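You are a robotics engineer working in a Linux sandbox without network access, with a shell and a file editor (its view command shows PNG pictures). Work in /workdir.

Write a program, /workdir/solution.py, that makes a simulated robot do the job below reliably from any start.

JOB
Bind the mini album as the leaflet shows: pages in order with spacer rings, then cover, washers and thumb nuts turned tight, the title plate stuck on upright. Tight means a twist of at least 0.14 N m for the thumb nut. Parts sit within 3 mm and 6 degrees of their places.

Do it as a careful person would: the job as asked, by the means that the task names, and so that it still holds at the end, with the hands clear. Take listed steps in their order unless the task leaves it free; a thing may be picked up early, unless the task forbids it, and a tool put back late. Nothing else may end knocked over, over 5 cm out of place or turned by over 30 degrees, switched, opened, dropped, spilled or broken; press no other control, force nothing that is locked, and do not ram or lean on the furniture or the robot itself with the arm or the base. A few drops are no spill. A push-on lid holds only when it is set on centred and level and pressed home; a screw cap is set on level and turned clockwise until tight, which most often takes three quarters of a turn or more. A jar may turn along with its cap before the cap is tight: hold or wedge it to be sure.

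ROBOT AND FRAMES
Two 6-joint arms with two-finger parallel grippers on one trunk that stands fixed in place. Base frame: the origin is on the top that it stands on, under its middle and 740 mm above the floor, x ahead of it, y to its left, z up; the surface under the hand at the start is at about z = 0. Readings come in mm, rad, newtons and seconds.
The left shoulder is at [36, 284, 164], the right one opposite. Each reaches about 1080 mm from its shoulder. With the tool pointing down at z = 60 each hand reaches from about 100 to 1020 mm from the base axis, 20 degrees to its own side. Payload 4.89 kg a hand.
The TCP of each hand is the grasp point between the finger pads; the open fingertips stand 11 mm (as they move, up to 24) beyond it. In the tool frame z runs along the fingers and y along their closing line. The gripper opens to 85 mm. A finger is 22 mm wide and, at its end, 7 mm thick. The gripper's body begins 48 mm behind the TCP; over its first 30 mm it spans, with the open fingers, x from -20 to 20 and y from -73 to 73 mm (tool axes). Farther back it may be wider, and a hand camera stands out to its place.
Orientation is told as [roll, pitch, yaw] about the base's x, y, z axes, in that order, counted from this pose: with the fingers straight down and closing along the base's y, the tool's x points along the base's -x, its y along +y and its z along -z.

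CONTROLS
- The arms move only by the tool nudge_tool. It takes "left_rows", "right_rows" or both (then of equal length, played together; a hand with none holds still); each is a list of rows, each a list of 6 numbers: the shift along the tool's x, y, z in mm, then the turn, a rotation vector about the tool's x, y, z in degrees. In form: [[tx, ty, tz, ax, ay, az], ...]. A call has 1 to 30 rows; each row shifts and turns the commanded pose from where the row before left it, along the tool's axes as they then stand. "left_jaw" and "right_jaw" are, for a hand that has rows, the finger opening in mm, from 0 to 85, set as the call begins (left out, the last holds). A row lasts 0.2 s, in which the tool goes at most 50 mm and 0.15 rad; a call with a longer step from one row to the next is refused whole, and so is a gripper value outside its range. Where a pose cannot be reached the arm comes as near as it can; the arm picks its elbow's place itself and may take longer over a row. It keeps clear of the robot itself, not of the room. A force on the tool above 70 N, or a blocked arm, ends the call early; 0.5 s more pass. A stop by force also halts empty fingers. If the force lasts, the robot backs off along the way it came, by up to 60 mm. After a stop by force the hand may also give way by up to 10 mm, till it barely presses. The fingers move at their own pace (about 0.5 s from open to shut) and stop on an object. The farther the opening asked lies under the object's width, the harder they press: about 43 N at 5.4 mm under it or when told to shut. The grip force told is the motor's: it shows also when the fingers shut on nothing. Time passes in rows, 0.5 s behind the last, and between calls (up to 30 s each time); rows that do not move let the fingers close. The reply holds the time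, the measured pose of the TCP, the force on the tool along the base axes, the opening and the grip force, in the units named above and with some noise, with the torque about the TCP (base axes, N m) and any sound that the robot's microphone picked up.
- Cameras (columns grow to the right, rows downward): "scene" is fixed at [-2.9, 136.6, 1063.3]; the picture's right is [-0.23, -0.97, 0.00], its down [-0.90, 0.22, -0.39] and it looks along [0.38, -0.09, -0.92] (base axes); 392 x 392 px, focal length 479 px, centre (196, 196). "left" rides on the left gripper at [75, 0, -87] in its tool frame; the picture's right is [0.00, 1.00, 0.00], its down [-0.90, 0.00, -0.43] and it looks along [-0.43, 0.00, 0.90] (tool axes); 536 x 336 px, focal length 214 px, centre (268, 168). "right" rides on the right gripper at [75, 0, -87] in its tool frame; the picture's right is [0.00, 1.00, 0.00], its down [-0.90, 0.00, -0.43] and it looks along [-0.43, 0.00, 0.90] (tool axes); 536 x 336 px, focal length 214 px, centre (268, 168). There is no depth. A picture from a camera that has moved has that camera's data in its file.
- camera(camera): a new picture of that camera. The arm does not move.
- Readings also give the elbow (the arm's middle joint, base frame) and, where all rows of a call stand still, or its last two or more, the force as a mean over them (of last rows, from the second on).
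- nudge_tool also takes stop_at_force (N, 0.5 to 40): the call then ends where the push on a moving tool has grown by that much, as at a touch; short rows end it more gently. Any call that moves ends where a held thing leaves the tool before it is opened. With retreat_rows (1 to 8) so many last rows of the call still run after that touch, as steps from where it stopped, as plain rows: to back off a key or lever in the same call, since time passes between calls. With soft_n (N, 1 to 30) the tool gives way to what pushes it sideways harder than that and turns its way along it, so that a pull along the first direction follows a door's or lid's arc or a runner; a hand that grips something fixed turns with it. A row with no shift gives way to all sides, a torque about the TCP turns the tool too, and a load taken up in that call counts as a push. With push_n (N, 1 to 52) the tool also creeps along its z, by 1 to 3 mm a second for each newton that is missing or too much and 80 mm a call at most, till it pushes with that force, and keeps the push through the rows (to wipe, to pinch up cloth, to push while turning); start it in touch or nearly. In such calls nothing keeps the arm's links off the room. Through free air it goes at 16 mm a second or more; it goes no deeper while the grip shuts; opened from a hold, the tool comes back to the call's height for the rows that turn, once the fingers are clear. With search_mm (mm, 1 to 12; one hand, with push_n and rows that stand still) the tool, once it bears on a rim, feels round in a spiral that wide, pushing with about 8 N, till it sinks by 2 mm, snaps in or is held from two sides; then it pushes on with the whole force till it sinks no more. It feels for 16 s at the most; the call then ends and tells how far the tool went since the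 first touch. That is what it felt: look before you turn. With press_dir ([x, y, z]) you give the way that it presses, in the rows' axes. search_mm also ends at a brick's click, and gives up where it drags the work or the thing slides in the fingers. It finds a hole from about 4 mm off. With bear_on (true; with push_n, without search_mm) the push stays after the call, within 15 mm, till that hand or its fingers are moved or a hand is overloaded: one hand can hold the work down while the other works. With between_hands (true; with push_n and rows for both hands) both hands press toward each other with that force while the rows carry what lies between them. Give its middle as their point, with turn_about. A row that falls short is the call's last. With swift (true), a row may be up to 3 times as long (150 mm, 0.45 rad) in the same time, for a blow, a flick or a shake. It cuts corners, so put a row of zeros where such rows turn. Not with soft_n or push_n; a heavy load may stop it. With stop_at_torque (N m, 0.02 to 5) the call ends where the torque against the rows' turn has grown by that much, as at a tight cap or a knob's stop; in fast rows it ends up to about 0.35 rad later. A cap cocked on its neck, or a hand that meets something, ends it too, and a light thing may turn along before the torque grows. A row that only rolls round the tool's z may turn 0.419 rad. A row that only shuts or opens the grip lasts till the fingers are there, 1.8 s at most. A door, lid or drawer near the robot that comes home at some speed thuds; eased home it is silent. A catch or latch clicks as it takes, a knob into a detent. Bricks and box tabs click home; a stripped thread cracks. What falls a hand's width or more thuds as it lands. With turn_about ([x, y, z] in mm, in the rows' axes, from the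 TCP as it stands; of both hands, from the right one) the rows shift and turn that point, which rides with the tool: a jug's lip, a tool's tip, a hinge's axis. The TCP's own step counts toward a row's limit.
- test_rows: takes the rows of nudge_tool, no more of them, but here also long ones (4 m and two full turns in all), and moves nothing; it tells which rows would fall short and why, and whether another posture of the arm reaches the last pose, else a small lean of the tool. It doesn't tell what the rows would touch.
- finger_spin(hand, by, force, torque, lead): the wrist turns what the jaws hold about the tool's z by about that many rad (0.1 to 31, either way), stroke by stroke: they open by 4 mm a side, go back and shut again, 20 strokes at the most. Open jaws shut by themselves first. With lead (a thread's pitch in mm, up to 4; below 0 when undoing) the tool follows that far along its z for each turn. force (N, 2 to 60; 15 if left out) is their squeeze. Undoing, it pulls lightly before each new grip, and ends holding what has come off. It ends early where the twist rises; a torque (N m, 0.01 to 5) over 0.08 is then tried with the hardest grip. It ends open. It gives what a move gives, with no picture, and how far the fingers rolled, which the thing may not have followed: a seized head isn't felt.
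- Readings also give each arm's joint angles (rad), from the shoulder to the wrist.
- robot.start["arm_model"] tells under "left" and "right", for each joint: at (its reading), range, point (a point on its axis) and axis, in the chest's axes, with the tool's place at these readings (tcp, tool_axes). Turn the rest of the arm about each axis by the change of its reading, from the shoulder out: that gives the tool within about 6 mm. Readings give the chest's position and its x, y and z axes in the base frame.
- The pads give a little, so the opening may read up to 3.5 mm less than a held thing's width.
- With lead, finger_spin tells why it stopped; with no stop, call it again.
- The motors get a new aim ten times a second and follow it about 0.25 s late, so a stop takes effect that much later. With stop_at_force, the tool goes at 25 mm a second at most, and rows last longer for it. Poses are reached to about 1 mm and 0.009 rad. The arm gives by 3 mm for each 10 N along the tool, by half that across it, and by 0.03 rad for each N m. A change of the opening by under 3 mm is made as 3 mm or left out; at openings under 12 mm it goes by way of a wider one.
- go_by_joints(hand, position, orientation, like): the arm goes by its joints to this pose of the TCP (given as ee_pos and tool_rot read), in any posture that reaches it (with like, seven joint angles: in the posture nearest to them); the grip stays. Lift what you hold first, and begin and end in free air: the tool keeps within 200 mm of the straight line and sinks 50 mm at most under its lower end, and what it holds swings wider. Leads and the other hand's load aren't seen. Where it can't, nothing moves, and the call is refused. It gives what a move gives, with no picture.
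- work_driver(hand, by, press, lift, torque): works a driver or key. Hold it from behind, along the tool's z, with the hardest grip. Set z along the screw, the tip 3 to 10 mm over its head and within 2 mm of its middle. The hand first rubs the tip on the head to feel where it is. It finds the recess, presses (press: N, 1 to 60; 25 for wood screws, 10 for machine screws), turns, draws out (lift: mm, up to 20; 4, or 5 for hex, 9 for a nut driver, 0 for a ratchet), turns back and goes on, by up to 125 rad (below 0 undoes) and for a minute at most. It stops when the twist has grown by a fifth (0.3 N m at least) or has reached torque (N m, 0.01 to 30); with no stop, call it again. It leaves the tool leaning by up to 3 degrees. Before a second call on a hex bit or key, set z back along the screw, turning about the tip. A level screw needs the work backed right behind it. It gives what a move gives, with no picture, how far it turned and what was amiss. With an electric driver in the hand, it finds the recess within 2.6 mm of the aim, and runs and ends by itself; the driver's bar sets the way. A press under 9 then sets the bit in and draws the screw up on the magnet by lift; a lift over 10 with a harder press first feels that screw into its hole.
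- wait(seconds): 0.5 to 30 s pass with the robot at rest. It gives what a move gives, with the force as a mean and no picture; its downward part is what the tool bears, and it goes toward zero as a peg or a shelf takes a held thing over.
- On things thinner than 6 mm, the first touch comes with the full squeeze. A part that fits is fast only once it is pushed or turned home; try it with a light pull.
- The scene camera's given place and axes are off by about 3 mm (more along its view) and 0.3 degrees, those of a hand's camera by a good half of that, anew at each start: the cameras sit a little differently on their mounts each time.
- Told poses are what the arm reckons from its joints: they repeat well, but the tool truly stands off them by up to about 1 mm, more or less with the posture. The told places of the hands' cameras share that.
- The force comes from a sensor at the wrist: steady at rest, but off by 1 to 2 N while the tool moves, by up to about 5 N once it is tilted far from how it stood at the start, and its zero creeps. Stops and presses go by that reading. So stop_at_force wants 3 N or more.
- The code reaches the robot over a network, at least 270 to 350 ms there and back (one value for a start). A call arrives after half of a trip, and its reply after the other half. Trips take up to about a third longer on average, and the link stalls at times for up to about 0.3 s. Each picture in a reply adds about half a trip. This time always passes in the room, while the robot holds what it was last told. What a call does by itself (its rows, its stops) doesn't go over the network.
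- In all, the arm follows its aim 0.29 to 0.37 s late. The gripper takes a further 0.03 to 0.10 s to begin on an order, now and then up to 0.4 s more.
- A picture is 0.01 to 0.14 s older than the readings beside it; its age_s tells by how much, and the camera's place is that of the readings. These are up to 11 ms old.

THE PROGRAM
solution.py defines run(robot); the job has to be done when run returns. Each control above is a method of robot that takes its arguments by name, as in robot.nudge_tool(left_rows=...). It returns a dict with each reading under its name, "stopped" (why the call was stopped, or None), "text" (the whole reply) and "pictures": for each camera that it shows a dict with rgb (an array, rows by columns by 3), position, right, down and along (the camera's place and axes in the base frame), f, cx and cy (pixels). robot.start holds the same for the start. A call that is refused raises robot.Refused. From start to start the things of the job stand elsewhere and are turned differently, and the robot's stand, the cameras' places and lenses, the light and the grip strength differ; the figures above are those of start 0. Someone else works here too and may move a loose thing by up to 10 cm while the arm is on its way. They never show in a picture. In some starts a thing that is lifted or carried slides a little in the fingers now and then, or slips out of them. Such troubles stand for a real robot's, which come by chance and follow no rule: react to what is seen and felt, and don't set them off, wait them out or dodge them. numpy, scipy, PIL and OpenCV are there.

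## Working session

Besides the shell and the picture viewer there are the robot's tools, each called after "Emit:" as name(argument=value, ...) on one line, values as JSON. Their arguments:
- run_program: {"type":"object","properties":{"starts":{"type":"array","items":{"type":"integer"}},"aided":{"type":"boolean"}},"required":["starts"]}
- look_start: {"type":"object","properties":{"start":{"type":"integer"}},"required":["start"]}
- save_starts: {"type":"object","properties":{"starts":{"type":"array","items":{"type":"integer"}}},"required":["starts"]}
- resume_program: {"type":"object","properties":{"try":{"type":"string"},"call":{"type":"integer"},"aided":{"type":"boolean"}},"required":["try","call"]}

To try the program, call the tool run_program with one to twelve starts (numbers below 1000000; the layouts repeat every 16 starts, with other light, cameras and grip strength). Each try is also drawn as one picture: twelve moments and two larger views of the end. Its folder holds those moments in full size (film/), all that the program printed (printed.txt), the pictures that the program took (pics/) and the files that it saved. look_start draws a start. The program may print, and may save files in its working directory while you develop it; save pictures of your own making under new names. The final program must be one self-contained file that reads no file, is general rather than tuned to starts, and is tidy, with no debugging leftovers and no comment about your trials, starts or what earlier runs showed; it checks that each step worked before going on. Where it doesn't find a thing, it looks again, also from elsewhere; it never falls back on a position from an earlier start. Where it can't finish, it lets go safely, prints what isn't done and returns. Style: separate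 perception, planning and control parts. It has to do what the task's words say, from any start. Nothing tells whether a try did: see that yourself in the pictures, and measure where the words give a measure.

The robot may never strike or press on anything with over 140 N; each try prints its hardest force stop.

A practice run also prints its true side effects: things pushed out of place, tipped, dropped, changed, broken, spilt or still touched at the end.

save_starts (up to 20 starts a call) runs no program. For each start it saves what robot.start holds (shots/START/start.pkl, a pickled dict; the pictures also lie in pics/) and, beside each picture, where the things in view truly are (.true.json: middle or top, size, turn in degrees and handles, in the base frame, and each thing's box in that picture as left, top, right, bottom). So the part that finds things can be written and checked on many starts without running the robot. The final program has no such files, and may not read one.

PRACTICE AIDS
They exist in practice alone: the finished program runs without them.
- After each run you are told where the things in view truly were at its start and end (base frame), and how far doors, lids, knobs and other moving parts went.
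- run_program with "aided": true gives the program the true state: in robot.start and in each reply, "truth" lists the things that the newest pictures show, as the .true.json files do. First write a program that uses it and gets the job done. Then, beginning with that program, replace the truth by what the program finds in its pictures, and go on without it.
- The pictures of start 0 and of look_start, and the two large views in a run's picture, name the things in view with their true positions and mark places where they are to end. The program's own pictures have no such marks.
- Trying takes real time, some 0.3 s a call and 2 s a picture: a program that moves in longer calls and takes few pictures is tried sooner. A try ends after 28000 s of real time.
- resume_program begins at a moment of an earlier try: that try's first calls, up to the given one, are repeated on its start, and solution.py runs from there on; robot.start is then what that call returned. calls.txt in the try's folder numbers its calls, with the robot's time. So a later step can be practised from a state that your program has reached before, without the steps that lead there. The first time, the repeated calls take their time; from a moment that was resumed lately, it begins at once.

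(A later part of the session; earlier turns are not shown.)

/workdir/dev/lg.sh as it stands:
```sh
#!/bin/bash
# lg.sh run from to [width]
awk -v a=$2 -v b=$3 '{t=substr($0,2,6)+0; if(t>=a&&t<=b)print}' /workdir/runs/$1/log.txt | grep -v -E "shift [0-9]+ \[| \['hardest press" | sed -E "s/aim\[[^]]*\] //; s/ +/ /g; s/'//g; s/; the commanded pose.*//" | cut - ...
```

Emit:
run_program(starts=[1,3,4,5,6,7,8,9], aided=true)

```text
start 1: the program ran to its end; ended at 1695 s after 834 calls; force stops 0; side effects: none; picture: runs/019_start1/film.png
truly, at the start (base frame, mm): album page middle [370.0, -170.0, 21.0], turned -90.0 degrees; spacer ring middle [555.0, 414.0, 4.0], turned -50.0 degrees; spacer ring middle [362.0, 205.0, 12.0], turned 8.0 degrees; album page middle [265.0, 340.0, 21.0], turned -90.0 degrees; spacer ring middle [265.0, 83.0, 12.0], turned 166.0 degrees; spacer ring middle [194.0, -242.0, 12.0], turned -54.0 degrees; album page middle [470.0, 340.0, 21.0], turned -90.0 degrees; spacer ring middle [334.0, -73.0, 12.0], turned -128.0 degrees; spacer ring middle [158.0, -25.0, 4.0], turned -15.0 degrees; album page middle [265.0, -170.0, 21.0], turned -90.0 degrees; spacer ring middle [116.0, 177.0, 4.0], turned 142.0 degrees; spacer ring middle [401.0, -25.0, 12.0], turned 82.0 degrees; album front cover middle [471.0, -170.0, 18.0], turned -90.0 degrees; title plate middle [370.0, 340.0, 19.0], turned -90.0 degrees; flower washer middle [460.0, 210.0, 18.0], turned -90.0 degrees; flower washer middle [460.0, -40.0, 18.0], turned -90.0 degrees
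truly, at the end (base frame, mm): album page middle [371.0, 85.0, 17.0], turned -90.0 degrees; album page middle [371.0, 85.0, 28.0], turned -90.0 degrees; album page middle [371.0, 85.0, 39.0], turned -91.0 degrees; album front cover middle [371.0, 85.0, 57.0], turned -91.0 degrees; title plate middle [362.0, 85.0, 62.0], turned -91.0 degrees; flower washer middle [391.0, 126.0, 60.0], turned -91.0 degrees; flower washer middle [390.0, 43.0, 60.0], turned -91.0 degrees; thumb nut middle [390.0, 43.0, 68.0], turned 51.0 degrees; thumb nut middle [391.0, 127.0, 68.0], turned -27.0 degrees; album back cover middle [371.0, 85.0, 40.0], turned -91.0 degrees; album project board middle [355.0, 85.0, 8.0], turned -90.0 degrees; album leaflet middle [616.0, 85.0, 133.0], turned -90.0 degrees
cover at 55 mm: its holes didn't find the studs
cover at 55 mm: the left arm stopped: stopped in row 6 (left hand): the arm was blocked (forearm on something outside); the commanded pose is now the measured one
cover at 55 mm: its holes didn't find the studs
cover at 55 mm: the left arm stopped: stopped in row 6 (left hand): the arm was blocked (forearm on something outside); the commanded pose is now the measured one
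The album is bound.

start 3: the program ran to its end; ended at 1417 s after 686 calls; force stops 0; side effects: none; picture: runs/019_start3/film.png
truly, at the start (base frame, mm): album page middle [320.0, -220.0, 21.0], turned -90.0 degrees; spacer ring middle [93.0, -49.0, 4.0], turned -85.0 degrees; spacer ring middle [267.0, -189.0, 12.0], turned -94.0 degrees; album page middle [215.0, 290.0, 21.0], turned -90.0 degrees; spacer ring middle [112.0, 153.0, 4.0], turned -44.0 degrees; spacer ring middle [288.0, -107.0, 12.0], turned 1.0 degrees; album page middle [420.0, 290.0, 21.0], turned -90.0 degrees; spacer ring middle [167.0, -4.0, 12.0], turned 115.0 degrees; spacer ring middle [88.0, 112.0, 4.0], turned -123.0 degrees; album page middle [215.0, -220.0, 21.0], turned -90.0 degrees; spacer ring middle [224.0, -9.0, 12.0], turned -177.0 degrees; spacer ring middle [308.0, 206.0, 12.0], turned -14.0 degrees; album front cover middle [421.0, -220.0, 18.0], turned -90.0 degrees; title plate middle [320.0, 290.0, 19.0], turned -90.0 degrees; flower washer middle [410.0, 160.0, 18.0], turned -90.0 degrees; flower washer middle [410.0, -90.0, 18.0], turned -90.0 degrees
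truly, at the end (base frame, mm): album page middle [320.0, 35.0, 17.0], turned -91.0 degrees; album page middle [320.0, 35.0, 28.0], turned -91.0 degrees; album page middle [320.0, 35.0, 39.0], turned -91.0 degrees; album front cover middle [321.0, 35.0, 57.0], turned -91.0 degrees; title plate middle [312.0, 35.0, 62.0], turned -91.0 degrees; flower washer middle [339.0, -8.0, 60.0], turned -90.0 degrees; flower washer middle [341.0, 77.0, 60.0], turned -91.0 degrees; thumb nut middle [340.0, 76.0, 68.0], turned -92.0 degrees; thumb nut middle [340.0, -8.0, 68.0], turned -30.0 degrees; album back cover middle [321.0, 35.0, 40.0], turned -91.0 degrees; album project board middle [305.0, 35.0, 8.0], turned -90.0 degrees; album leaflet middle [566.0, 35.0, 133.0], turned -90.0 degrees
spacer ring on the left post at 15 mm: it isn't where it was seen
spacer ring on the left post at 26 mm: nothing was felt at its seat
The album is bound.

start 4: the program ran to its end; ended at 1082 s after 624 calls; force stops 9, the hardest at 70 N; side effects: al washer0 is still touched; al nut1 is still touched; picture: runs/019_start4/film.png
truly, at the start (base frame, mm): album page middle [370.0, -270.0, 21.0], turned -90.0 degrees; spacer ring middle [414.0, 169.0, 12.0], turned 121.0 degrees; spacer ring middle [234.0, 34.0, 12.0], turned -148.0 degrees; album page middle [265.0, 240.0, 21.0], turned -90.0 degrees; spacer ring middle [229.0, -180.0, 12.0], turned -154.0 degrees; spacer ring middle [307.0, -47.0, 12.0], turned 133.0 degrees; album page middle [470.0, 240.0, 21.0], turned -90.0 degrees; spacer ring middle [385.0, 91.0, 12.0], turned 97.0 degrees; spacer ring middle [224.0, 144.0, 12.0], turned 93.0 degrees; album page middle [265.0, -270.0, 21.0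], turned -90.0 degrees; spacer ring middle [158.0, 101.0, 4.0], turned -82.0 degrees; spacer ring middle [249.0, -11.0, 12.0], turned 27.0 degrees; album front cover middle [471.0, -270.0, 18.0], turned -90.0 degrees; title plate middle [370.0, 240.0, 19.0], turned -90.0 degrees; flower washer middle [460.0, 110.0, 18.0], turned -90.0 degrees; flower washer middle [460.0, -140.0, 18.0], turned -90.0 degrees
truly, at the end (base frame, mm): album page middle [265.0, -68.0, 17.0], turned -87.0 degrees; album page middle [265.0, -68.0, 28.0], turned -87.0 degrees; album page middle [265.0, -67.0, 39.0], turned -87.0 degrees; album page middle [265.0, -68.0, 50.0], turned -87.0 degrees; album front cover middle [266.0, -67.0, 57.0], turned -87.0 degrees; title plate middle [370.0, 240.0, 19.0], turned -90.0 degrees; flower washer middle [283.0, -25.0, 60.0], turned -85.0 degrees; flower washer middle [288.0, -109.0, 60.0], turned -91.0 degrees; thumb nut middle [470.0, 45.0, 14.0], turned -90.0 degrees; thumb nut middle [283.0, -25.0, 73.0], turned -122.0 degrees; album back cover middle [266.0, -68.0, 40.0], turned -87.0 degrees; album project board middle [355.0, -15.0, 8.0], turned -90.0 degrees; album leaflet middle [616.0, -15.0, 133.0], turned -90.0 degrees
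spacer ring on the left post at 26 mm: the fingers didn't close on it
spacer ring on the left post at 47 mm: its holes didn't find the studs
thumb nut on the left post at 62 mm: its holes didn't find the studs
thumb nut on the left post at 62 mm: the left arm stopped: stopped in row 7 (left hand): the force on the tool passed its limit at 70 N (the readings are from after the stop); the commanded pose is now the measured one
thumb nut on the left post at 62 mm: the left arm stopped: stopped in row 5 (left hand): the force on the tool passed its limit at 70 N (the readings are from after the stop); the commanded pose is now the measured one
thumb nut on the left post at 62 mm: the left arm stopped: stopped in row 5 (left hand): the force on the tool passed its limit at 70 N (the readings are from after the stop); the commanded pose is now the measured one
thumb nut on the left post at 62 mm: the left arm stopped: stopped in row 5 (left hand): the force on the tool passed its limit at 70 N (the readings are from after the stop); the commanded pose is now the measured one
thumb nut on the left post at 62 mm: the left arm stopped: stopped in row 5 (left hand): the force on the tool passed its limit at 70 N (the readings are from after the stop); the commanded pose is now the measured one
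thumb nut on the left post at 62 mm: the left arm stopped: stopped in row 5 (left hand): the force on the tool passed its limit at 70 N (the readings are from after the stop); the commanded pose is now the measured one
thumb nut on the left post at 62 mm: the left arm stopped: stopped in row 5 (left hand): the force on the tool passed its limit at 70 N (the readings are from after the stop); the commanded pose is now the measured one
thumb nut on the left post at 62 mm: the left arm stopped: stopped in row 5 (left hand): the force on the tool passed its limit at 70 N (the readings are from after the stop); the commanded pose is now the measured one
Stopped: the thumb nut on the left post at 62 mm couldn't be bound
Stopped: the left arm stopped: stopped in row 5 (left hand): the force on the tool passed its limit at 70 N (the readings are from after the stop); the commanded pose is now the measured one
Not done: thumb nut on the left post at 62 mm; thumb nut on the right post at 62 mm; title plate at 59 mm

start 5: the program ran to its end; ended at 1664 s after 1068 calls; force stops 0; side effects: none; picture: runs/019_start5/film.png
truly, at the start (base frame, mm): album page middle [320.0, -170.0, 21.0], turned -90.0 degrees; spacer ring middle [157.0, -136.0, 12.0], turned -83.0 degrees; spacer ring middle [132.0, 219.0, 8.0], turned 158.0 degrees; album page middle [215.0, 340.0, 21.0], turned -90.0 degrees; spacer ring middle [267.0, 297.0, 12.0], turned -49.0 degrees; album page middle [420.0, 340.0, 21.0], turned -90.0 degrees; spacer ring middle [147.0, 98.0, 12.0], turned -32.0 degrees; spacer ring middle [295.0, 219.0, 12.0], turned 102.0 degrees; album page middle [215.0, -170.0, 21.0], turned -90.0 degrees; spacer ring middle [259.0, 184.0, 12.0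], turned 178.0 degrees; spacer ring middle [183.0, -72.0, 12.0], turned -43.0 degrees; album front cover middle [421.0, -170.0, 18.0], turned -90.0 degrees; title plate middle [320.0, 340.0, 19.0], turned -90.0 degrees; flower washer middle [410.0, 210.0, 18.0], turned -90.0 degrees; flower washer middle [410.0, -40.0, 18.0], turned -90.0 degrees; thumb nut middle [420.0, 145.0, 14.0], turned -90.0 degrees
truly, at the end (base frame, mm): album page middle [320.0, 86.0, 17.0], turned -90.0 degrees; album page middle [320.0, 85.0, 28.0], turned -91.0 degrees; album page middle [320.0, 86.0, 39.0], turned -91.0 degrees; album page middle [320.0, 86.0, 50.0], turned -91.0 degrees; album front cover middle [321.0, 86.0, 57.0], turned -91.0 degrees; title plate middle [312.0, 86.0, 62.0], turned -91.0 degrees; flower washer middle [341.0, 127.0, 60.0], turned -91.0 degrees; flower washer middle [339.0, 43.0, 60.0], turned -92.0 degrees; thumb nut middle [339.0, 43.0, 68.0], turned 144.0 degrees; thumb nut middle [340.0, 127.0, 68.0], turned 162.0 degrees; album back cover middle [320.0, 85.0, 40.0], turned -91.0 degrees; album project board middle [305.0, 85.0, 8.0], turned -90.0 degrees; album leaflet middle [566.0, 85.0, 133.0], turned -90.0 degrees
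spacer ring on the right post at 47 mm: it has to be laid down and taken anew
The album is bound.

start 6: the program ran to its end; ended at 1833 s after 1164 calls; force stops 0; side effects: none; picture: runs/019_start6/film.png
truly, at the start (base frame, mm): album page middle [370.0, -220.0, 21.0], turned -90.0 degrees; album page middle [265.0, 290.0, 21.0], turned -90.0 degrees; album page middle [470.0, 290.0, 21.0], turned -90.0 degrees; spacer ring middle [424.0, -37.0, 12.0], turned 150.0 degrees; spacer ring middle [393.0, 121.0, 12.0], turned 162.0 degrees; album page middle [265.0, -220.0, 21.0], turned -90.0 degrees; album front cover middle [471.0, -220.0, 18.0], turned -90.0 degrees; title plate middle [370.0, 290.0, 19.0], turned -90.0 degrees; flower washer middle [460.0, 160.0, 18.0], turned -90.0 degrees; flower washer middle [460.0, -90.0, 18.0], turned -90.0 degrees; thumb nut middle [470.0, 95.0, 14.0], turned -90.0 degrees; album leaflet middle [616.0, 35.0, 133.0], turned -90.0 degrees; cotton napkin middle [354.0, -438.0, 23.0], its own corners [[360.0, -448.0, 1.0], [314.0, -535.0, 1.0], [379.0, -464.0, 1.0], [401.0, -316.0, 1.0]], 21% lying open; album back cover middle [370.0, 35.0, 40.0], turned -90.0 degrees; album project board middle [355.0, 35.0, 8.0], turned -90.0 degrees
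truly, at the end (base frame, mm): album page middle [370.0, 34.0, 17.0], turned -90.0 degrees; spacer ring middle [244.0, -261.0, 12.0], turned 83.0 degrees; album page middle [370.0, 34.0, 28.0], turned -90.0 degrees; album page middle [370.0, 35.0, 39.0], turned -91.0 degrees; album page middle [370.0, 34.0, 50.0], turned -91.0 degrees; spacer ring middle [390.0, 76.0, 52.0], turned 7.0 degrees; album front cover middle [471.0, -220.0, 18.0], turned -90.0 degrees; title plate middle [370.0, 290.0, 19.0], turned -90.0 degrees; flower washer middle [460.0, 160.0, 18.0], turned -90.0 degrees; flower washer middle [460.0, -90.0, 18.0], turned -90.0 degrees; thumb nut middle [470.0, 95.0, 14.0], turned -90.0 degrees; album back cover middle [370.0, 35.0, 40.0], turned -90.0 degrees; album project board middle [355.0, 35.0, 8.0], turned -90.0 degrees; album leaflet middle [616.0, 35.0, 133.0], turned -90.0 degrees
orange page at 12 mm: the left arm stopped: stopped in row 8 (left hand): the held thing left the tool; the commanded pose is now the measured one
orange page at 12 mm: it stuck on the posts
spacer ring on the left post at 47 mm: it isn't where it was seen
spacer ring on the left post at 47 mm: it has to be laid down and taken anew
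spacer ring on the right post at 47 mm: the fingers didn't close on it
spacer ring on the right post at 47 mm: neither hand can get at it
spacer ring on the right post at 47 mm: neither hand can get at it
spacer ring on the right post at 47 mm: neither hand can get at it
spacer ring on the right post at 47 mm: neither hand can get at it
spacer ring on the right post at 47 mm: neither hand can get at it
spacer ring on the right post at 47 mm: neither hand can get at it
spacer ring on the right post at 47 mm: neither hand can get at it
spacer ring on the right post at 47 mm: neither hand can get at it
Stopped: the spacer ring on the right post at 47 mm couldn't be bound
Not done: spacer ring on the right post at 47 mm; cover at 55 mm; washer on the left post at 59 mm; washer on the right post at 59 mm; thumb nut on the left post at 62 mm; thumb nut on the right post at 62 mm; title plate at 59 mm

start 7: the program ran to its end; ended at 1558 s after 705 calls; force stops 0; side effects: none; picture: runs/019_start7/film.png
truly, at the start (base frame, mm): album page middle [370.0, -270.0, 21.0], turned -90.0 degrees; spacer ring middle [280.0, -105.0, 12.0], turned 92.0 degrees; spacer ring middle [198.0, -89.0, 12.0], turned -112.0 degrees; album page middle [265.0, 240.0, 21.0], turned -90.0 degrees; spacer ring middle [414.0, 250.0, 12.0], turned 118.0 degrees; spacer ring middle [282.0, -13.0, 12.0], turned 85.0 degrees; album page middle [470.0, 240.0, 21.0], turned -90.0 degrees; spacer ring middle [426.0, 340.0, 4.0], turned -175.0 degrees; spacer ring middle [289.0, -66.0, 12.0], turned -109.0 degrees; album page middle [265.0, -270.0, 21.0], turned -90.0 degrees; spacer ring middle [327.0, 339.0, 4.0], turned 91.0 degrees; spacer ring middle [341.0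, 84.0, 12.0], turned 81.0 degrees; album front cover middle [471.0, -270.0, 18.0], turned -90.0 degrees; title plate middle [370.0, 240.0, 19.0], turned -90.0 degrees; flower washer middle [460.0, 110.0, 18.0], turned -90.0 degrees; flower washer middle [460.0, -140.0, 18.0], turned -90.0 degrees
truly, at the end (base frame, mm): album page middle [370.0, -15.0, 17.0], turned -91.0 degrees; album page middle [370.0, -15.0, 28.0], turned -91.0 degrees; album page middle [370.0, -15.0, 39.0], turned -91.0 degrees; album page middle [370.0, -15.0, 50.0], turned -91.0 degrees; album front cover middle [371.0, -15.0, 57.0], turned -91.0 degrees; title plate middle [363.0, -14.0, 62.0], turned -91.0 degrees; flower washer middle [390.0, -57.0, 60.0], turned -93.0 degrees; flower washer middle [391.0, 27.0, 60.0], turned -92.0 degrees; thumb nut middle [390.0, -58.0, 68.0], turned 97.0 degrees; thumb nut middle [391.0, 26.0, 68.0], turned 172.0 degrees; album back cover middle [371.0, -15.0, 40.0], turned -91.0 degrees; album project board middle [355.0, -15.0, 8.0], turned -90.0 degrees; album leaflet middle [616.0, -15.0, 133.0], turned -90.0 degrees
orange page at 12 mm: it stuck on the posts
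spacer ring on the right post at 36 mm: its holes didn't find the studs
The album is bound.

start 8: the program ran to its end; ended at 1856 s after 1034 calls; force stops 9, the hardest at 81 N; side effects: al washer1 is still touched; al nut1 is still touched; picture: runs/019_start8/film.png
truly, at the start (base frame, mm): album page middle [320.0, -170.0, 21.0], turned -90.0 degrees; spacer ring middle [242.0, 73.0, 12.0], turned -72.0 degrees; album page middle [215.0, 340.0, 21.0], turned -90.0 degrees; spacer ring middle [436.0, -1.0, 12.0], turned 177.0 degrees; spacer ring middle [197.0, 258.0, 12.0], turned -87.0 degrees; album page middle [420.0, 340.0, 21.0], turned -90.0 degrees; spacer ring middle [344.0, 185.0, 12.0], turned -93.0 degrees; album page middle [215.0, -170.0, 21.0], turned -90.0 degrees; spacer ring middle [264.0, 218.0, 12.0], turned 46.0 degrees; spacer ring middle [392.0, 88.0, 12.0], turned -16.0 degrees; album front cover middle [421.0, -170.0, 18.0], turned -90.0 degrees; title plate middle [320.0, 340.0, 19.0], turned -90.0 degrees; flower washer middle [410.0, 210.0, 18.0], turned -90.0 degrees; flower washer middle [410.0, -40.0, 18.0], turned -90.0 degrees; thumb nut middle [389.0, 249.0, 14.0], turned -90.0 degrees; album leaflet middle [566.0, 85.0, 133.0], turned -90.0 degrees
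truly, at the end (base frame, mm): album page middle [210.0, 117.0, 17.0], turned -91.0 degrees; album page middle [211.0, 117.0, 28.0], turned -92.0 degrees; album page middle [211.0, 117.0, 39.0], turned -92.0 degrees; album page middle [211.0, 117.0, 50.0], turned -92.0 degrees; album front cover middle [211.0, 116.0, 57.0], turned -92.0 degrees; title plate middle [320.0, 340.0, 19.0], turned -90.0 degrees; flower washer middle [232.0, 158.0, 60.0], turned -92.0 degrees; flower washer middle [229.0, 74.0, 60.0], turned -95.0 degrees; thumb nut middle [231.0, 158.0, 68.0], turned 146.0 degrees; thumb nut middle [236.0, 74.0, 78.0], turned -90.0 degrees; album back cover middle [211.0, 117.0, 40.0], turned -91.0 degrees; album project board middle [305.0, 85.0, 8.0], turned -90.0 degrees; album leaflet middle [566.0, 85.0, 133.0], turned -90.0 degrees
ommanded pose is now the measured one
cover at 55 mm: the left arm stopped: stopped in row 9 (left hand): the held thing left the tool; the commanded pose is now the measured one
cover at 55 mm: the left arm stopped: stopped in row 6 (left hand): the arm was blocked (forearm on something outside); the commanded pose is now the measured one
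thumb nut on the right post at 62 mm: its holes didn't find the studs
thumb nut on the right post at 62 mm: the left arm stopped: stopped in row 7 (left hand): the force on the tool passed its limit at 70 N (the readings are from after the stop); the commanded pose is now the measured one
thumb nut on the right post at 62 mm: the left arm stopped: stopped in row 5 (left hand): the force on the tool passed its limit at 70 N (the readings are from after the stop); the commanded pose is now the measured one
thumb nut on the right post at 62 mm: the left arm stopped: stopped in row 5 (left hand): the force on the tool passed its limit at 70 N (the readings are from after the stop); the commanded pose is now the measured one
thumb nut on the right post at 62 mm: the left arm stopped: stopped in row 5 (left hand): the force on the tool passed its limit at 70 N (the readings are from after the stop); the commanded pose is now the measured one
thumb nut on the right post at 62 mm: the left arm stopped: stopped in row 5 (left hand): the force on the tool passed its limit at 70 N (the readings are from after the stop); the commanded pose is now the measured one
thumb nut on the right post at 62 mm: the left arm stopped: stopped in row 5 (left hand): the force on the tool passed its limit at 70 N (the readings are from after the stop); the commanded pose is now the measured one
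thumb nut on the right post at 62 mm: the left arm stopped: stopped in row 5 (left hand): the force on the tool passed its limit at 81 N (the readings are from after the stop); the commanded pose is now the measured one
thumb nut on the right post at 62 mm: the left arm stopped: stopped in row 5 (left hand): the force on the tool passed its limit at 70 N (the readings are from after the stop); the commanded pose is now the measured one
Stopped: the thumb nut on the right post at 62 mm couldn't be bound
Stopped: the left arm stopped: stopped in row 5 (left hand): the force on the tool passed its limit at 70 N (the readings are from after the stop); the commanded pose is now the measured one
Not done: thumb nut on the right post at 62 mm; title plate at 59 mm

start 9: the program ran to its end; ended at 1528 s after 845 calls; force stops 0; side effects: none; picture: runs/019_start9/film.png
truly, at the start (base frame, mm): album page middle [320.0, -220.0, 21.0], turned -90.0 degrees; spacer ring middle [338.0, -106.0, 12.0], turned -132.0 degrees; album page middle [215.0, 290.0, 21.0], turned -90.0 degrees; spacer ring middle [202.0, 202.0, 12.0], turned -124.0 degrees; album page middle [420.0, 290.0, 21.0], turned -90.0 degrees; spacer ring middle [273.0, -102.0, 12.0], turned -175.0 degrees; spacer ring middle [121.0, -37.0, 4.0], turned 74.0 degrees; album page middle [215.0, -220.0, 21.0], turned -90.0 degrees; spacer ring middle [523.0, 329.0, 4.0], turned -119.0 degrees; spacer ring middle [294.0, 237.0, 12.0], turned 35.0 degrees; album front cover middle [421.0, -220.0, 18.0], turned -90.0 degrees; title plate middle [320.0, 290.0, 19.0], turned -90.0 degrees; flower washer middle [410.0, 160.0, 18.0], turned -90.0 degrees; flower washer middle [410.0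, -90.0, 18.0], turned -90.0 degrees; thumb nut middle [420.0, 95.0, 14.0], turned -90.0 degrees; thumb nut middle [500.0, -223.0, 6.0], turned -163.0 degrees
truly, at the end (base frame, mm): album page middle [320.0, 35.0, 17.0], turned -91.0 degrees; album page middle [320.0, 35.0, 28.0], turned -91.0 degrees; album page middle [320.0, 35.0, 39.0], turned -91.0 degrees; album page middle [320.0, 35.0, 50.0], turned -91.0 degrees; album front cover middle [320.0, 35.0, 57.0], turned -91.0 degrees; title plate middle [320.0, 290.0, 19.0], turned -90.0 degrees; flower washer middle [340.0, -8.0, 60.0], turned -93.0 degrees; flower washer middle [340.0, 76.0, 60.0], turned -87.0 degrees; thumb nut middle [340.0, 77.0, 68.0], turned 173.0 degrees; thumb nut middle [500.0, -223.0, 6.0], turned -163.0 degrees; album back cover middle [320.0, 35.0, 40.0], turned -91.0 degrees; album project board middle [305.0, 35.0, 8.0], turned -90.0 degrees; album leaflet middle [566.0, 35.0, 133.0], turned -90.0 degrees
spacer ring on the left post at 36 mm: the fingers didn't close on it
purple page at 44 mm: it has shifted in the fingers
spacer ring on the right post at 47 mm: it has to be laid down and taken anew
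spacer ring on the right post at 47 mm: it stuck on the posts
Stopped: the thumb nut on the left post at 62 mm doesn't turn tight
Not done: thumb nut on the left post at 62 mm; thumb nut on the right post at 62 mm; title plate at 59 mm
```

```bash
cd /workdir; grep -n "== bind" runs/019_start4/log.txt | tail -3; dev/lg.sh 019_start4 870 1082 200 | head -40; grep -n "== bind" runs/019_start8/log.txt | tail -2
```

```text
227:[ 870.9] == bind call 504 washer on the left post at 59 mm
246:[ 927.6] == bind call 536 washer on the right post at 59 mm
262:[ 972.6] == bind call 562 thumb nut on the left post at 62 mm
[ 870.9] seated #109 cover [371.36 -14.5 57.29] yaw -0.2 tilt 0 {frame: 1.0, outline: 0.97} seen 2.0 off [0.25 0.25 0.24] [(page, [371.0, -15.0, 50.0], -90.0, 0), (over, [371.0, -14.0, 57.0], -90.0, 0
[ 870.9] seated #109 cover [371.37 -14.5 57.29] yaw -0.2 tilt 0 {frame: 1.0, outline: 0.97} seen 2.0 off [0.25 0.25 0.24] [(page, [371.0, -15.0, 50.0], -90.0, 0), (over, [371.0, -14.0, 57.0], -90.0, 0
[ 870.9] seated #109 cover [371.37 -14.5 57.29] yaw -0.2 tilt 0 {frame: 1.0, outline: 0.97} seen 2.0 off [0.25 0.25 0.24] [(page, [371.0, -15.0, 50.0], -90.0, 0), (over, [371.0, -14.0, 57.0], -90.0, 0
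[ 870.9] >> bound: cover at 55 mm
[ 870.9] == bind call 504 washer on the left post at 59 mm
[ 874.0] again #110 washer [460.28 110.02 18.27] yaw 0.0 tilt 0 {hole: 1.0, rim: 0.91} seen 1.0 moved [0.44 0.48 0.14] [(sher, [460.0, 110.0, 18.0], -90.0, 0)]
[ 876.0] again #111 washer [460.12 109.92 18.32] yaw 0.0 tilt 0 {hole: 0.96, rim: 0.88} seen 2.0 moved [-0.16 -0.1 0.04] [(sher, [460.0, 110.0, 18.0], -90.0, 0)]
[ 881.7] took washer shift 0 l p[460. 109.5 38.8] yaw 0.1 F[0.3, 0.0, -0.1] Tz 0.0 w 24.0 g 40.5 want [460.12 109.92 38.92]
[ 883.9] inhand #112 washer [-0.33 -0.04 0. ] 0.00 {hole: 0.75, rim: 0.6} 0.73 [391.2 27.91 101.2 ] [(sher, [391.0, 28.0, 101.0], -90.0, 2)]
[ 889.1] touch to 90.8 l p[391. 27.5 93. ] yaw -0.4 F[0.2, 0.5, 0.5] Tz 0.0 w 24.0 g 40.1
[ 893.7] touch to 90.8 l p[392.1 27.6 94.1] yaw -0.4 F[0.2, -1.1, 1.3] Tz 0.0 w 24.0 g 40.0
[ 897.8] touch to 90.8 l p[391.7 28.4 93.9] yaw 0.1 F[0.4, -0.6, 1.2] Tz 0.0 w 24.0 g 40.0
[ 902.0] touch to 90.8 l p[390.2 29.1 93.9] yaw 0.1 F[-0.5, 0.0, 0.9] Tz -0.01 w 24.0 g 40.1
[ 906.2] touch to 90.8 l p[389. 27.5 93.9] yaw 0.1 F[0.2, -0.2, 0.9] Tz -0.01 w 24.0 g 39.8
[ 914.0] touch to 85.1 l p[390.1 26.4 86.2] yaw 0.1 F[0.5, 0.0, 1.8] Tz -0.01 w 24.0 g 40.3
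[ 919.0] push 2.5 l p[390.5 26.1 82.8] yaw 0.1 F[0.7, -0.3, 2.5] Tz 0.01 w 24.0 g 40.3
[ 920.9] touch to 79.1 l p[390.5 26.2 82.8] yaw 0.1 F[0.5, -0.4, 2.2] Tz -0.01 w 24.0 g 40.0
[ 927.6] seated #114 cover [370.96 -15.33 57.27] yaw -0.1 tilt 0 {frame: 1.0, outline: 0.93} seen 2.0 off [-0.41 -0.83 0.22] [(page, [370.0, -15.0, 50.0], -90.0, 0), (over, [371.0, -15.0, 57.0], -90.0
[ 927.6] seated #114 cover [370.96 -15.33 57.28] yaw -0.1 tilt 0 {frame: 1.0, outline: 0.93} seen 2.0 off [-0.41 -0.83 0.23] [(page, [370.0, -15.0, 50.0], -90.0, 0), (over, [371.0, -15.0, 57.0], -90.0
[ 927.6] seated #114 washer [390.48 26.15 60.87] yaw -0.1 tilt 0 {rim: 0.86} seen 1.5 off [-0.02 -0.5 0.57] [(sher, [390.0, 26.0, 60.0], -90.0, 0)]
[ 927.6] seated #114 cover [370.96 -15.33 57.28] yaw -0.1 tilt 0 {frame: 1.0, outline: 0.93} seen 2.0 off [0. 0. 0.23] [(page, [370.0, -15.0, 50.0], -90.0, 0), (over, [371.0, -15.0, 57.0], -90.0, 0)]
[ 927.6] seated #114 cover [370.96 -15.33 57.27] yaw -0.1 tilt 0 {frame: 1.0, outline: 0.93} seen 2.0 off [-0. 0. 0.22] [(page, [370.0, -15.0, 50.0], -90.0, 0), (over, [371.0, -15.0, 57.0], -90.0, 0)]
[ 927.6] >> bound: washer on the left post at 59 mm
[ 927.6] == bind call 536 washer on the right post at 59 mm
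[ 930.4] again #115 washer [ 460.22 -140.23 18.22] yaw -0.0 tilt 0 {hole: 1.0, rim: 0.94} seen 1.0 moved [ 0.3 -0.2 0.09] [(sher, [460.0, -140.0, 18.0], -90.0, 0)]
[ 932.5] again #116 washer [ 460.16 -140.19 18.14] yaw -0.0 tilt 0 {hole: 1.0, rim: 0.94} seen 2.0 moved [-0.07 0.04 -0.09] [(sher, [460.0, -140.0, 18.0], -90.0, 0)]
[ 938.8] took washer shift 0 l p[ 459.7 -140.3 39. ] yaw 0.1 F[0.2, -1.1, 0.7] Tz 0.0 w 24.0 g 40.4 want [ 460.16 -140.19 38.74]
[ 941.0] inhand #117 washer [-0.17 -0.13 -0. ] 0.00 {hole: 0.92, rim: 0.7} 0.73 [389.99 -57.14 100.9 ] [(sher, [390.0, -57.0, 100.0], -90.0, 0)]
[ 950.6] touch to 79.1 l p[390.5 -57.3 86.5] yaw -0.2 F[0.5, -0.5, 1.3] Tz 0.0 w 24.0 g 40.0
[ 955.5] push 2.5 l p[390.6 -57.1 86.5] yaw -0.2 F[-0.1, -0.6, 0.7] Tz 0.0 w 24.0 g 40.0
[ 958.5] touch to 79.1 l p[390.6 -57.2 86.5] yaw -0.2 F[0.4, -0.7, 1.2] Tz -0.01 w 24.0 g 40.0
[ 963.4] push 2.5 l p[390.6 -57.1 84.3] yaw -0.2 F[-0.7, -1.2, 0.4] Tz 0.0 w 24.0 g 40.7
[ 965.2] touch to 79.1 l p[390.4 -57.4 83.1] yaw -0.2 F[-0.3, -1.3, 1.7] Tz 0.0 w 24.0 g 40.2
[ 972.6] seated #119 cover [371.21 -14.42 57.15] yaw 0.0 tilt 0 {frame: 1.0, outline: 0.89} seen 2.0 off [0.25 0.91 0.1 ] [(page, [371.0, -15.0, 50.0], -90.0, 0), (over, [371.0, -14.0, 57.0], -90.0, 0
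[ 972.6] seated #119 cover [371.21 -14.42 57.15] yaw 0.0 tilt 0 {frame: 1.0, outline: 0.89} seen 2.0 off [0.25 0.91 0.1 ] [(page, [371.0, -15.0, 50.0], -90.0, 0), (over, [371.0, -14.0, 57.0], -90.0, 0
[ 972.6] seated #119 washer [390.64 -56.97 60.95] yaw 0.0 tilt 0 {rim: 0.81} seen 1.5 off [-0.08 -0.56 0.65] [(sher, [391.0, -57.0, 60.0], -90.0, 0)]
[ 972.6] seated #119 cover [371.21 -14.42 57.15] yaw 0.0 tilt 0 {frame: 1.0, outline: 0.89} seen 2.0 off [-0. 0. 0.1] [(page, [371.0, -15.0, 50.0], -90.0, 0), (over, [371.0, -14.0, 57.0], -90.0, 0)]
[ 972.6] seated #119 cover [371.21 -14.42 57.15] yaw 0.0 tilt 0 {frame: 1.0, outline: 0.89} seen 2.0 off [-0. 0. 0.1] [(page, [371.0, -15.0, 50.0], -90.0, 0), (over, [371.0, -14.0, 57.0], -90.0, 0)]
[ 972.6] >> bound: washer on the right post at 59 mm
[ 972.6] == bind call 562 thumb nut on the left post at 62 mm
280:[1331.0] == bind call 803 thumb nut on the left post at 62 mm
299:[1749.1] == bind call 972 thumb nut on the right post at 62 mm
```

```bash
cd /workdir && dev/lg.sh 019_start4 972.7 1040 170 | head -14; echo; grep -E "^(58[0-9]|59[0-9]|60[0-4]) " runs/019_start4/full.txt | cut -c1-170 | tail -12; echo; dev/lg.sh 019_start8 1749.2 1830 170 | head -10; for s in 1 3 5 7 8 9; do echo == $s; grep -E "spin|twist" runs/019_start$s/log.txt | sed -E "s/aim\[[^]]*\] //; s/ +/ /g" | cut -c1-330 | head -12; done | head -50
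```

```text
[ 977.2] again #120 thumb nut [ 387.89 -109.15 14.21] yaw -0.0 tilt 0 {hole: 1.0, rim: 0.94} seen 1.0 moved [-0.1 0.13 0.15] []
[ 979.2] again #121 thumb nut [ 387.9 -109.16 14.3 ] yaw -0.0 tilt 0 {hole: 1.0, rim: 0.97} seen 2.0 moved [ 0.01 -0.01 0.09] []
[ 986.6] took thumb nut shift 0 l p[ 387.9 -109. 35.9] yaw 90.1 F[0.2, 0.0, 1.3] Tz 0.0 w 20.8 g 40.9 want [ 387.9 -109.16 35.6 ]
[ 990.7] inhand #122 thumb nut [ 0.23 -0.04 0. ] -0.00 {hole: 1.0, rim: 0.95} 0.73 [390.82 27.24 100.6 ] []
[ 996.5] touch to 95.9 l p[390.9 27.4 94.9] yaw -0.1 F[-0.8, -0.3, -0.2] Tz -0.02 w 20.8 g 40.2
[1000.5] touch to 95.9 l p[392.9 28. 98.6] yaw -0.1 F[-0.9, -0.4, 0.5] Tz 0.0 w 20.8 g 40.8
[1004.9] touch to 95.9 l p[391.4 28.7 98.8] yaw -0.1 F[0.6, -0.7, 0.3] Tz -0.01 w 20.8 g 40.8
[1009.3] touch to 95.9 l p[390.3 28.4 98.3] yaw -0.1 F[0.5, -0.9, 0.7] Tz 0.0 w 20.8 g 41.2
[1014.2] touch to 95.9 l p[389.8 27.6 98.1] yaw -0.1 F[0.3, -0.4, 0.8] Tz 0.0 w 20.8 g 40.2
[1018.8] touch to 95.9 l p[390.5 26.8 97.5] yaw -0.1 F[1.1, -0.6, 0.0] Tz 0.0 w 20.8 g 41.0
[1022.8] touch to 95.9 l p[391.7 26.3 98.9] yaw -0.1 F[-0.3, 0.0, 1.6] Tz -0.01 w 20.8 g 40.8
[1027.0] touch to 95.9 l p[392.9 29.2 99. ] yaw 0.4 F[0.5, -0.3, 1.0] Tz -0.01 w 20.8 g 40.3
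[1031.2] touch to 95.9 l p[391.6 30.1 98.5] yaw 0.4 F[0.3, -0.8, 1.0] Tz -0.01 w 20.8 g 40.9
[1035.3] touch to 95.9 l p[388.5 29.3 98.6] yaw -0.1 F[0.0, 1.0, 1.4] Tz -0.02 w 20.8 g 40.5

591 1032.8 nudge_ l 3 {} [388.6, 29.0, 101.5] [0.003, -0.002, -0.002] [0.8, 0.4, -1.2] 20.8 41.1 []
592 1035.3 nudge_ l 10 {'stop_at_force': 3.0} [388.5, 29.3, 98.6] [0.003, 0.0, -0.002] [0.0, 1.0, 1.4] 20.8 40.5 ['stopped in row 9 (left hand): the force on the tool cha
593 1036.9 nudge_ l 3 {} [388.7, 26.1, 101.2] [0.003, -0.002, -0.002] [0.4, 0.5, -1.4] 20.8 40.8 []
594 1040.1 nudge_ l 10 {'stop_at_force': 3.0} [389.1, 26.9, 97.3] [0.002, 0.0, -0.002] [0.9, 0.4, 0.6] 20.8 40.5 ['stopped in row 10 (left hand): the force on the tool ch
595 1041.6 nudge_ l 3 {} [390.4, 25.5, 101.7] [0.003, -0.002, -0.002] [0.2, 0.7, -1.6] 20.8 40.3 []
596 1044.0 nudge_ l 10 {'stop_at_force': 3.0} [390.6, 25.8, 98.3] [0.0, -0.002, -0.002] [-0.1, 0.4, 0.0] 20.8 40.3 ['stopped in row 8 (left hand): the force on the tool c
597 1045.6 nudge_ l 3 {} [393.1, 26.3, 101.9] [0.004, -0.002, -0.002] [-0.2, 0.0, -1.5] 20.8 40.2 []
598 1048.0 nudge_ l 10 {'stop_at_force': 3.0} [392.9, 26.4, 98.8] [0.0, -0.002, -0.002] [0.3, -0.4, 0.7] 20.8 40.5 ['stopped in row 8 (left hand): the force on the tool c
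599 1049.6 nudge_ l 3 {} [392.9, 26.4, 98.8] [0.0, -0.002, -0.002] [0.1, -0.4, 0.7] 20.8 40.3 []
601 1052.4 nudge_ l 7 {} [285.3, -26.2, 85.7] [-0.005, 0.002, -0.001] [0.8, -0.1, 1.5] 20.5 38.2 ['stopped in row 7 (left hand): the force on the tool passed its limit a'
602 1053.9 nudge_ l 3 {} [285.6, -25.9, 85.8] [-0.005, 0.002, -0.001] [0.6, -0.7, 1.1] 20.5 38.6 []
604 1056.3 nudge_ l 5 {} [285.5, -25.5, 85.7] [0.007, 0.01, -0.002] [-0.3, -0.6, 2.6] 20.5 38.2 ['stopped in row 5 (left hand): the force on the tool passed its limit a']

[1752.8] again #182 thumb nut [ 149.07 -115.14 13.98] yaw -0.0 tilt 0 {hole: 1.0, rim: 0.97} seen 1.0 moved [-0.3 0.19 0.13] [( nut, [150.0, -116.0, 14.0], -86.0, 0)]
[1755.0] again #183 thumb nut [ 149.06 -115.13 14.14] yaw -0.0 tilt 0 {hole: 1.0, rim: 0.98} seen 2.0 moved [-0.01 0.01 0.16] [( nut, [150.0, -116.0, 14.0], -86.0, 0)]
[1762.0] took thumb nut shift 0 l p[ 149.4 -114.7 35.1] yaw -0.1 F[-0.3, -0.6, -0.3] Tz -0.03 w 20.8 g 16.5 want [ 149.06 -115.13 35.44]
[1764.9] inhand #184 thumb nut [ 1.2 0.18 -0. ] -0.00 {rim: 0.89, hole: 1.0} 0.68 [337.06 43.37 100.69] [( nut, [339.0, 43.0, 99.0], -90.0, 1)]
[1769.5] touch to 95.5 l p[339.3 42.4 99.8] yaw -1.1 F[-0.4, 0.0, -0.5] Tz -0.03 w 20.4 g 17.2
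[1773.3] touch to 95.5 l p[340. 43. 100.6] yaw -1.1 F[-0.3, 0.1, 0.3] Tz -0.03 w 20.4 g 16.1
[1777.0] touch to 95.5 l p[340.2 43.6 100.6] yaw -1.1 F[-0.5, -0.5, 0.5] Tz -0.02 w 20.4 g 16.4
[1782.0] touch to 95.5 l p[339. 43.6 96. ] yaw -1.6 F[0.3, -1.4, -0.5] Tz -0.04 w 20.4 g 16.4
[1786.3] touch to 95.5 l p[338.9 42.8 99.5] yaw -1.6 F[1.5, 0.4, -0.9] Tz -0.03 w 20.4 g 16.4
[1790.4] touch to 95.5 l p[339.2 41.6 99.3] yaw -1.6 F[0.4, 0.2, -0.4] Tz -0.02 w 20.4 g 16.2
== 1
[1200.4] spin l p[389.9 126.9 92.4] yaw -170.1 F[0.6, -0.7, 0.5] Tz 0.04 w 30.7 g 0.1 ['fingers rolled: 18.675', 'strokes: 7']
[1200.4] spin l p[389. 125.9 89.2] yaw -169.9 F[0.5, -1.2, 0.2] Tz 0.01 w 30.1 g 0.1 ['fingers rolled: 18.85', 'strokes: 7']
[1200.4] spin l p[390.3 125.3 89. ] yaw -108.2 F[0.4, -1.0, 0.4] Tz 0.01 w 31.2 g 0.0 ['fingers rolled: 1.449', 'strokes: 3', 'stopped: the twist at the wrist rose to the torque asked for']
[1371.1] twist 0.2 [(45, 0.03), (45, 0.01), (44, 0.12), (43, 0.17), (42, 0.16), (41, 0.17), (38, 0.22), (38, 0.21), (37, 0.03)]
[1401.2] spin l p[390.1 41.8 90. ] yaw 178.5 F[1.1, -1.0, 0.0] Tz -0.01 w 31.2 g 0.0 ['fingers rolled: 18.85', 'strokes: 7']
[1401.2] spin l p[390.2 42.6 88.5] yaw 178.1 F[0.9, -0.9, -0.1] Tz 0.03 w 31.2 g 0.0 ['fingers rolled: 15.708', 'strokes: 6']
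[1401.2] spin l p[389.9 43.7 88.3] yaw -18.1 F[0.9, -0.9, 0.2] Tz 0.01 w 31.2 g 0.1 ['fingers rolled: 3.979', 'strokes: 4', 'stopped: the twist at the wrist rose to the torque asked for']
[1574.8] twist 0.19 [(44, 0.02), (44, 0.02), (43, 0.13), (42, 0.18), (41, 0.16), (40, 0.16), (37, 0.19), (34, 0.17), (31, 0.24), (30, 0.21), (30, 0.02)]
[1600.8] twist 0.27 [(43, 0.05), (43, 0.02), (43, 0.18), (42, 0.12), (41, 0.12), (40, 0.15), (37, 0.19), (34, 0.29), (33, 0.29), (33, 0.02)]
[1627.6] twist 0.21 [(44, 0.02), (44, 0.03), (43, 0.2), (42, 0.21), (41, 0.24), (40, 0.18), (37, 0.18), (34, 0.14), (31, 0.12), (28, 0.22), (27, 0.2), (24, 0.25), (23, 0.21), (22, 0.27), (21, 0.24), (20, 0.02)]
== 3
[ 945.2] spin l p[340.3 77.4 92.4] yaw 178.9 F[-0.1, -0.5, 1.5] Tz 0.01 w 31.3 g 0.0 ['fingers rolled: 18.85', 'strokes: 7']
[ 945.2] spin l p[339.9 77.4 93.4] yaw 178.8 F[0.1, -0.3, 0.8] Tz -0.01 w 31.3 g 0.1 ['fingers rolled: 18.85', 'strokes: 7']
[ 945.2] spin l p[340.4 76.4 93.1] yaw -117.1 F[-0.4, -0.3, 1.0] Tz -0.02 w 31.3 g 0.0 ['fingers rolled: 1.449', 'strokes: 3', 'stopped: the twist at the wrist rose to the torque asked for']
[1112.9] twist 0.19 [(44, 0.0), (44, -0.05), (43, 0.03), (43, 0.14), (42, 0.13), (41, 0.14), (40, 0.14), (40, 0.0)]
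[1141.6] spin l p[339.9 -6.7 91. ] yaw 168.6 F[-0.2, -0.2, 0.9] Tz -0.01 w 31.3 g 0.0 ['fingers rolled: 19.024', 'strokes: 7']
[1141.6] spin l p[339.6 -7.1 91. ] yaw 168.3 F[0.3, 0.1, 0.7] Tz -0.02 w 31.3 g 0.1 ['fingers rolled: 18.85', 'strokes: 7']
[1141.6] spin l p[339.7 -6.9 90.9] yaw -116.0 F[-0.4, -0.1, 0.8] Tz -0.01 w 31.3 g 0.0 ['fingers rolled: 1.449', 'strokes: 3', 'stopped: the twist at the wrist rose to the torque asked for']
[1313.8] twist 0.22 [(43, -0.02), (43, -0.04), (43, 0.05), (42, 0.08), (41, 0.09), (40, 0.1), (37, 0.12), (34, 0.18), (33, 0.22), (32, -0.02)]
[1331.5] twist 0.19 [(43, -0.02), (44, -0.04), (43, 0.16), (42, 0.15), (42, -0.02)]
[1353.2] twist 0.2 [(44, -0.01), (44, -0.01), (43, 0.13), (42, 0.15), (41, 0.1), (40, 0.11), (37, 0.09), (34, 0.17), (33, 0.18), (32, 0.17), (31, 0.19), (30, 0.19), (30, -0.01)]
== 5
[1119.0] spin l p[339.8 127.7 91.3] yaw -179.7 F[0.9, 0.8, -0.2] Tz -0.01 w 31.7 g 0.1 ['fingers rolled: 18.85', 'strokes: 7']
[1119.0] spin l p[340.2 128.1 91.2] yaw 180.0 F[-0.4, 0.3, -0.6] Tz -0.02 w 31.2 g 0.0 ['fingers rolled: 15.708', 'strokes: 6']
[1119.0] spin l p[340. 127.3 90.9] yaw -39.5 F[0.8, 1.3, -0.9] Tz 0.01 w 31.2 g 0.1 ['fingers rolled: 4.869', 'strokes: 4', 'stopped: the twist at the wrist rose to the torque asked for']
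[1315.3] twist 0.19 [(45, 0.01), (45, 0.02), (44, 0.09), (43, 0.11), (42, 0.16), (41, 0.11), (38, 0.15), (35, 0.13), (32, 0.17), (29, 0.23), (28, 0.19), (25, 0.21), (24, 0.19), (21, 0.19), (18, 0.16), (15, 0.2), (14, 0.16), (11, 0.14), (8, 0.13), (5, 0.11), (2, 0.08), (-1, 0.09), (-4, 0.18), (-7, 0.21), (-8, 0.15), (-11, 0.21), 
[1344.4] spin l p[339.2 43.6 90.3] yaw 168.5 F[-0.6, 0.7, -0.7] Tz 0.0 w 31.2 g 0.1 ['fingers rolled: 19.024', 'strokes: 7']
[1344.4] spin l p[338.7 43.4 90.8] yaw 168.1 F[0.5, 1.1, -0.2] Tz -0.03 w 31.2 g 0.0 ['fingers rolled: 18.85', 'strokes: 7']
[1344.4] spin l p[339.3 43.4 90.8] yaw -121.3 F[-0.7, 0.4, -0.9] Tz -0.02 w 31.2 g 0.0 ['fingers rolled: 1.414', 'strokes: 3', 'stopped: the twist at the wrist rose to the torque asked for']
[1519.5] twist 0.19 [(44, -0.01), (44, -0.01), (43, 0.06), (42, 0.08), (41, 0.13), (40, 0.13), (37, 0.07), (34, 0.11), (31, 0.12), (28, 0.18), (27, 0.19), (27, 0.0)]
[1574.3] twist 0.19 [(44, -0.02), (44, 0.0), (43, 0.16), (42, 0.12), (41, 0.14), (40, 0.14), (37, 0.12), (34, 0.14), (31, 0.09), (28, 0.07), (25, 0.04), (22, 0.06), (19, 0.1), (16, 0.15), (13, 0.24), (12, 0.15), (9, 0.15), (6, 0.21), (5, 0.15), (2, 0.12), (-1, 0.13), (-4, 0.11), (-7, 0.11), (-10, 0.06), (-13, 0.06), (-16, 0.18),
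[1598.5] twist 0.19 [(44, -0.01), (44, -0.01), (43, 0.16), (42, 0.16), (41, 0.15), (40, 0.12), (37, 0.15), (34, 0.09), (31, 0.13), (28, 0.12), (25, 0.17), (24, 0.18), (23, 0.21), (23, -0.03)]
== 7
[1039.5] spin l p[390. 26.5 91. ] yaw 170.5 F[-0.1, 0.4, 0.2] Tz 0.02 w 31.2 g 0.0 ['fingers rolled: 19.024', 'strokes: 7']
[1039.5] spin l p[390.4 26.9 88.9] yaw 171.1 F[-0.5, 0.0, 0.3] Tz 0.02 w 31.2 g 0.0 ['fingers rolled: 15.708', 'strokes: 6']
[1039.5] spin l p[389.5 27.2 88.2] yaw -26.1 F[-0.2, 1.0, 0.7] Tz 0.01 w 30.4 g 0.0 ['fingers rolled: 3.91', 'strokes: 4', 'stopped: the twist at the wrist rose to the torque asked for']
[1220.0] twist 0.22 [(45, 0.02), (45, -0.02), (44, 0.09), (43, 0.12), (43, 0.14), (41, 0.12), (39, 0.1), (35, 0.07), (32, 0.04), (29, 0.08), (26, 0.14), (24, 0.2), (23, 0.22), (22, 0.01)]
[1248.3] spin l p[390.2 -57.8 91.8] yaw 169.3 F[-0.6, 0.7, 0.3] Tz 0.01 w 31.2 g 0.1 ['fingers rolled: 19.024', 'strokes: 7']
[1248.3] spin l p[389.8 -57.6 90.3] yaw 169.1 F[-0.3, 0.2, -0.4] Tz 0.02 w 31.2 g 0.1 ['fingers rolled: 15.708', 'strokes: 6']
[1248.3] spin l p[390.2 -58. 89.5] yaw -32.7 F[-0.1, 0.2, 1.3] Tz 0.0 w 31.2 g 0.1 ['fingers rolled: 3.997', 'strokes: 4', 'stopped: the twist at the wrist rose to the torque asked for']
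[1439.7] twist 0.19 [(44, 0.01), (44, 0.04), (43, 0.08), (42, 0.12), (41, 0.16), (40, 0.12), (37, 0.13), (34, 0.08), (31, 0.05), (28, 0.07), (25, 0.16), (22, 0.18), (19, 0.2), (17, 0.19), (14, 0.19), (11, 0.21), (8, 0.23), (7, 0.24), (6, 0.0)]
[1471.5] twist 0.2 [(44, 0.02), (44, 0.01), (43, 0.16), (42, 0.15), (41, 0.18), (40, 0.14), (37, 0.16), (34, 0.14), (31, 0.1), (28, 0.05), (25, 0.1), (22, 0.14), (19, 0.21), (18, 0.23), (18, 0.01)]
[1492.5] twist 0.2 [(44, 0.01), (44, 0.0), (43, 0.06), (42, 0.07), (41, 0.1), (40, 0.09), (37, 0.18), (36, 0.2), (35, 0.18), (34, 0.22), (34, 0.2), (33, 0.01)]
== 8
[1353.1] spin l p[338.5 127.6 90.4] yaw -179.2 F[0.0, -0.5, -0.4] Tz -0.03 w 31.3 g 0.0 ['fingers rolled: 18.85', 'strokes: 7']
[1353.1] spin l p[339.6 127.5 87.7] yaw -178.7 F[-0.3, -1.0, -0.5] Tz -0.02 w 31.3 g 0.0 ['fingers rolled: 15.708', 'strokes: 6']
[1353.1] spin l p[338.6 127.3 86.8] yaw -30.4 F[0.2, -0.6, -0.4] Tz -0.02 w 30.9 g 0.1 ['fingers rolled: 3.944', 'strokes: 4', 'stopped: the twist at the wrist rose to the torque asked for']
[1569.6] twist 0.15 [(45, -0.02), (45, -0.02), (44, 0.06), (43, 0.08), (43, 0.09), (41, 0.09), (38, 0.09), (35, 0.05), (32, 0.03), (29, 0.05), (26, 0.06), (23, 0.11), (21, 0.11), (18, 0.1), (14, 0.13), (12, 0.1), (8, 0.07), (5, 0.07), (2, 0.04), (-1, 0.04), (-4, 0.05), (-6, 0.09), (-10, 0.13), (-12, 0.12), (-15, 0.11), (-18, 0.1
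[1627.4] twist 0.13 [(45, -0.03), (45, -0.01), (45, 0.1), (44, 0.1), (42, 0.13), (41, 0.12), (39, 0.11), (35, 0.13), (32, 0.09), (30, 0.08), (26, 0.07), (23, 0.05), (20, 0.01), (17, 0.05), (14, 0.09), (11, 0.12), (9, 0.13), (6, 0.11), (2, 0.08), (-1, 0.1), (-3, 0.06), (-7, 0.07), (-10, 0.05), (-13, 0.02), (-16, 0.07), (-19, 0.11
```

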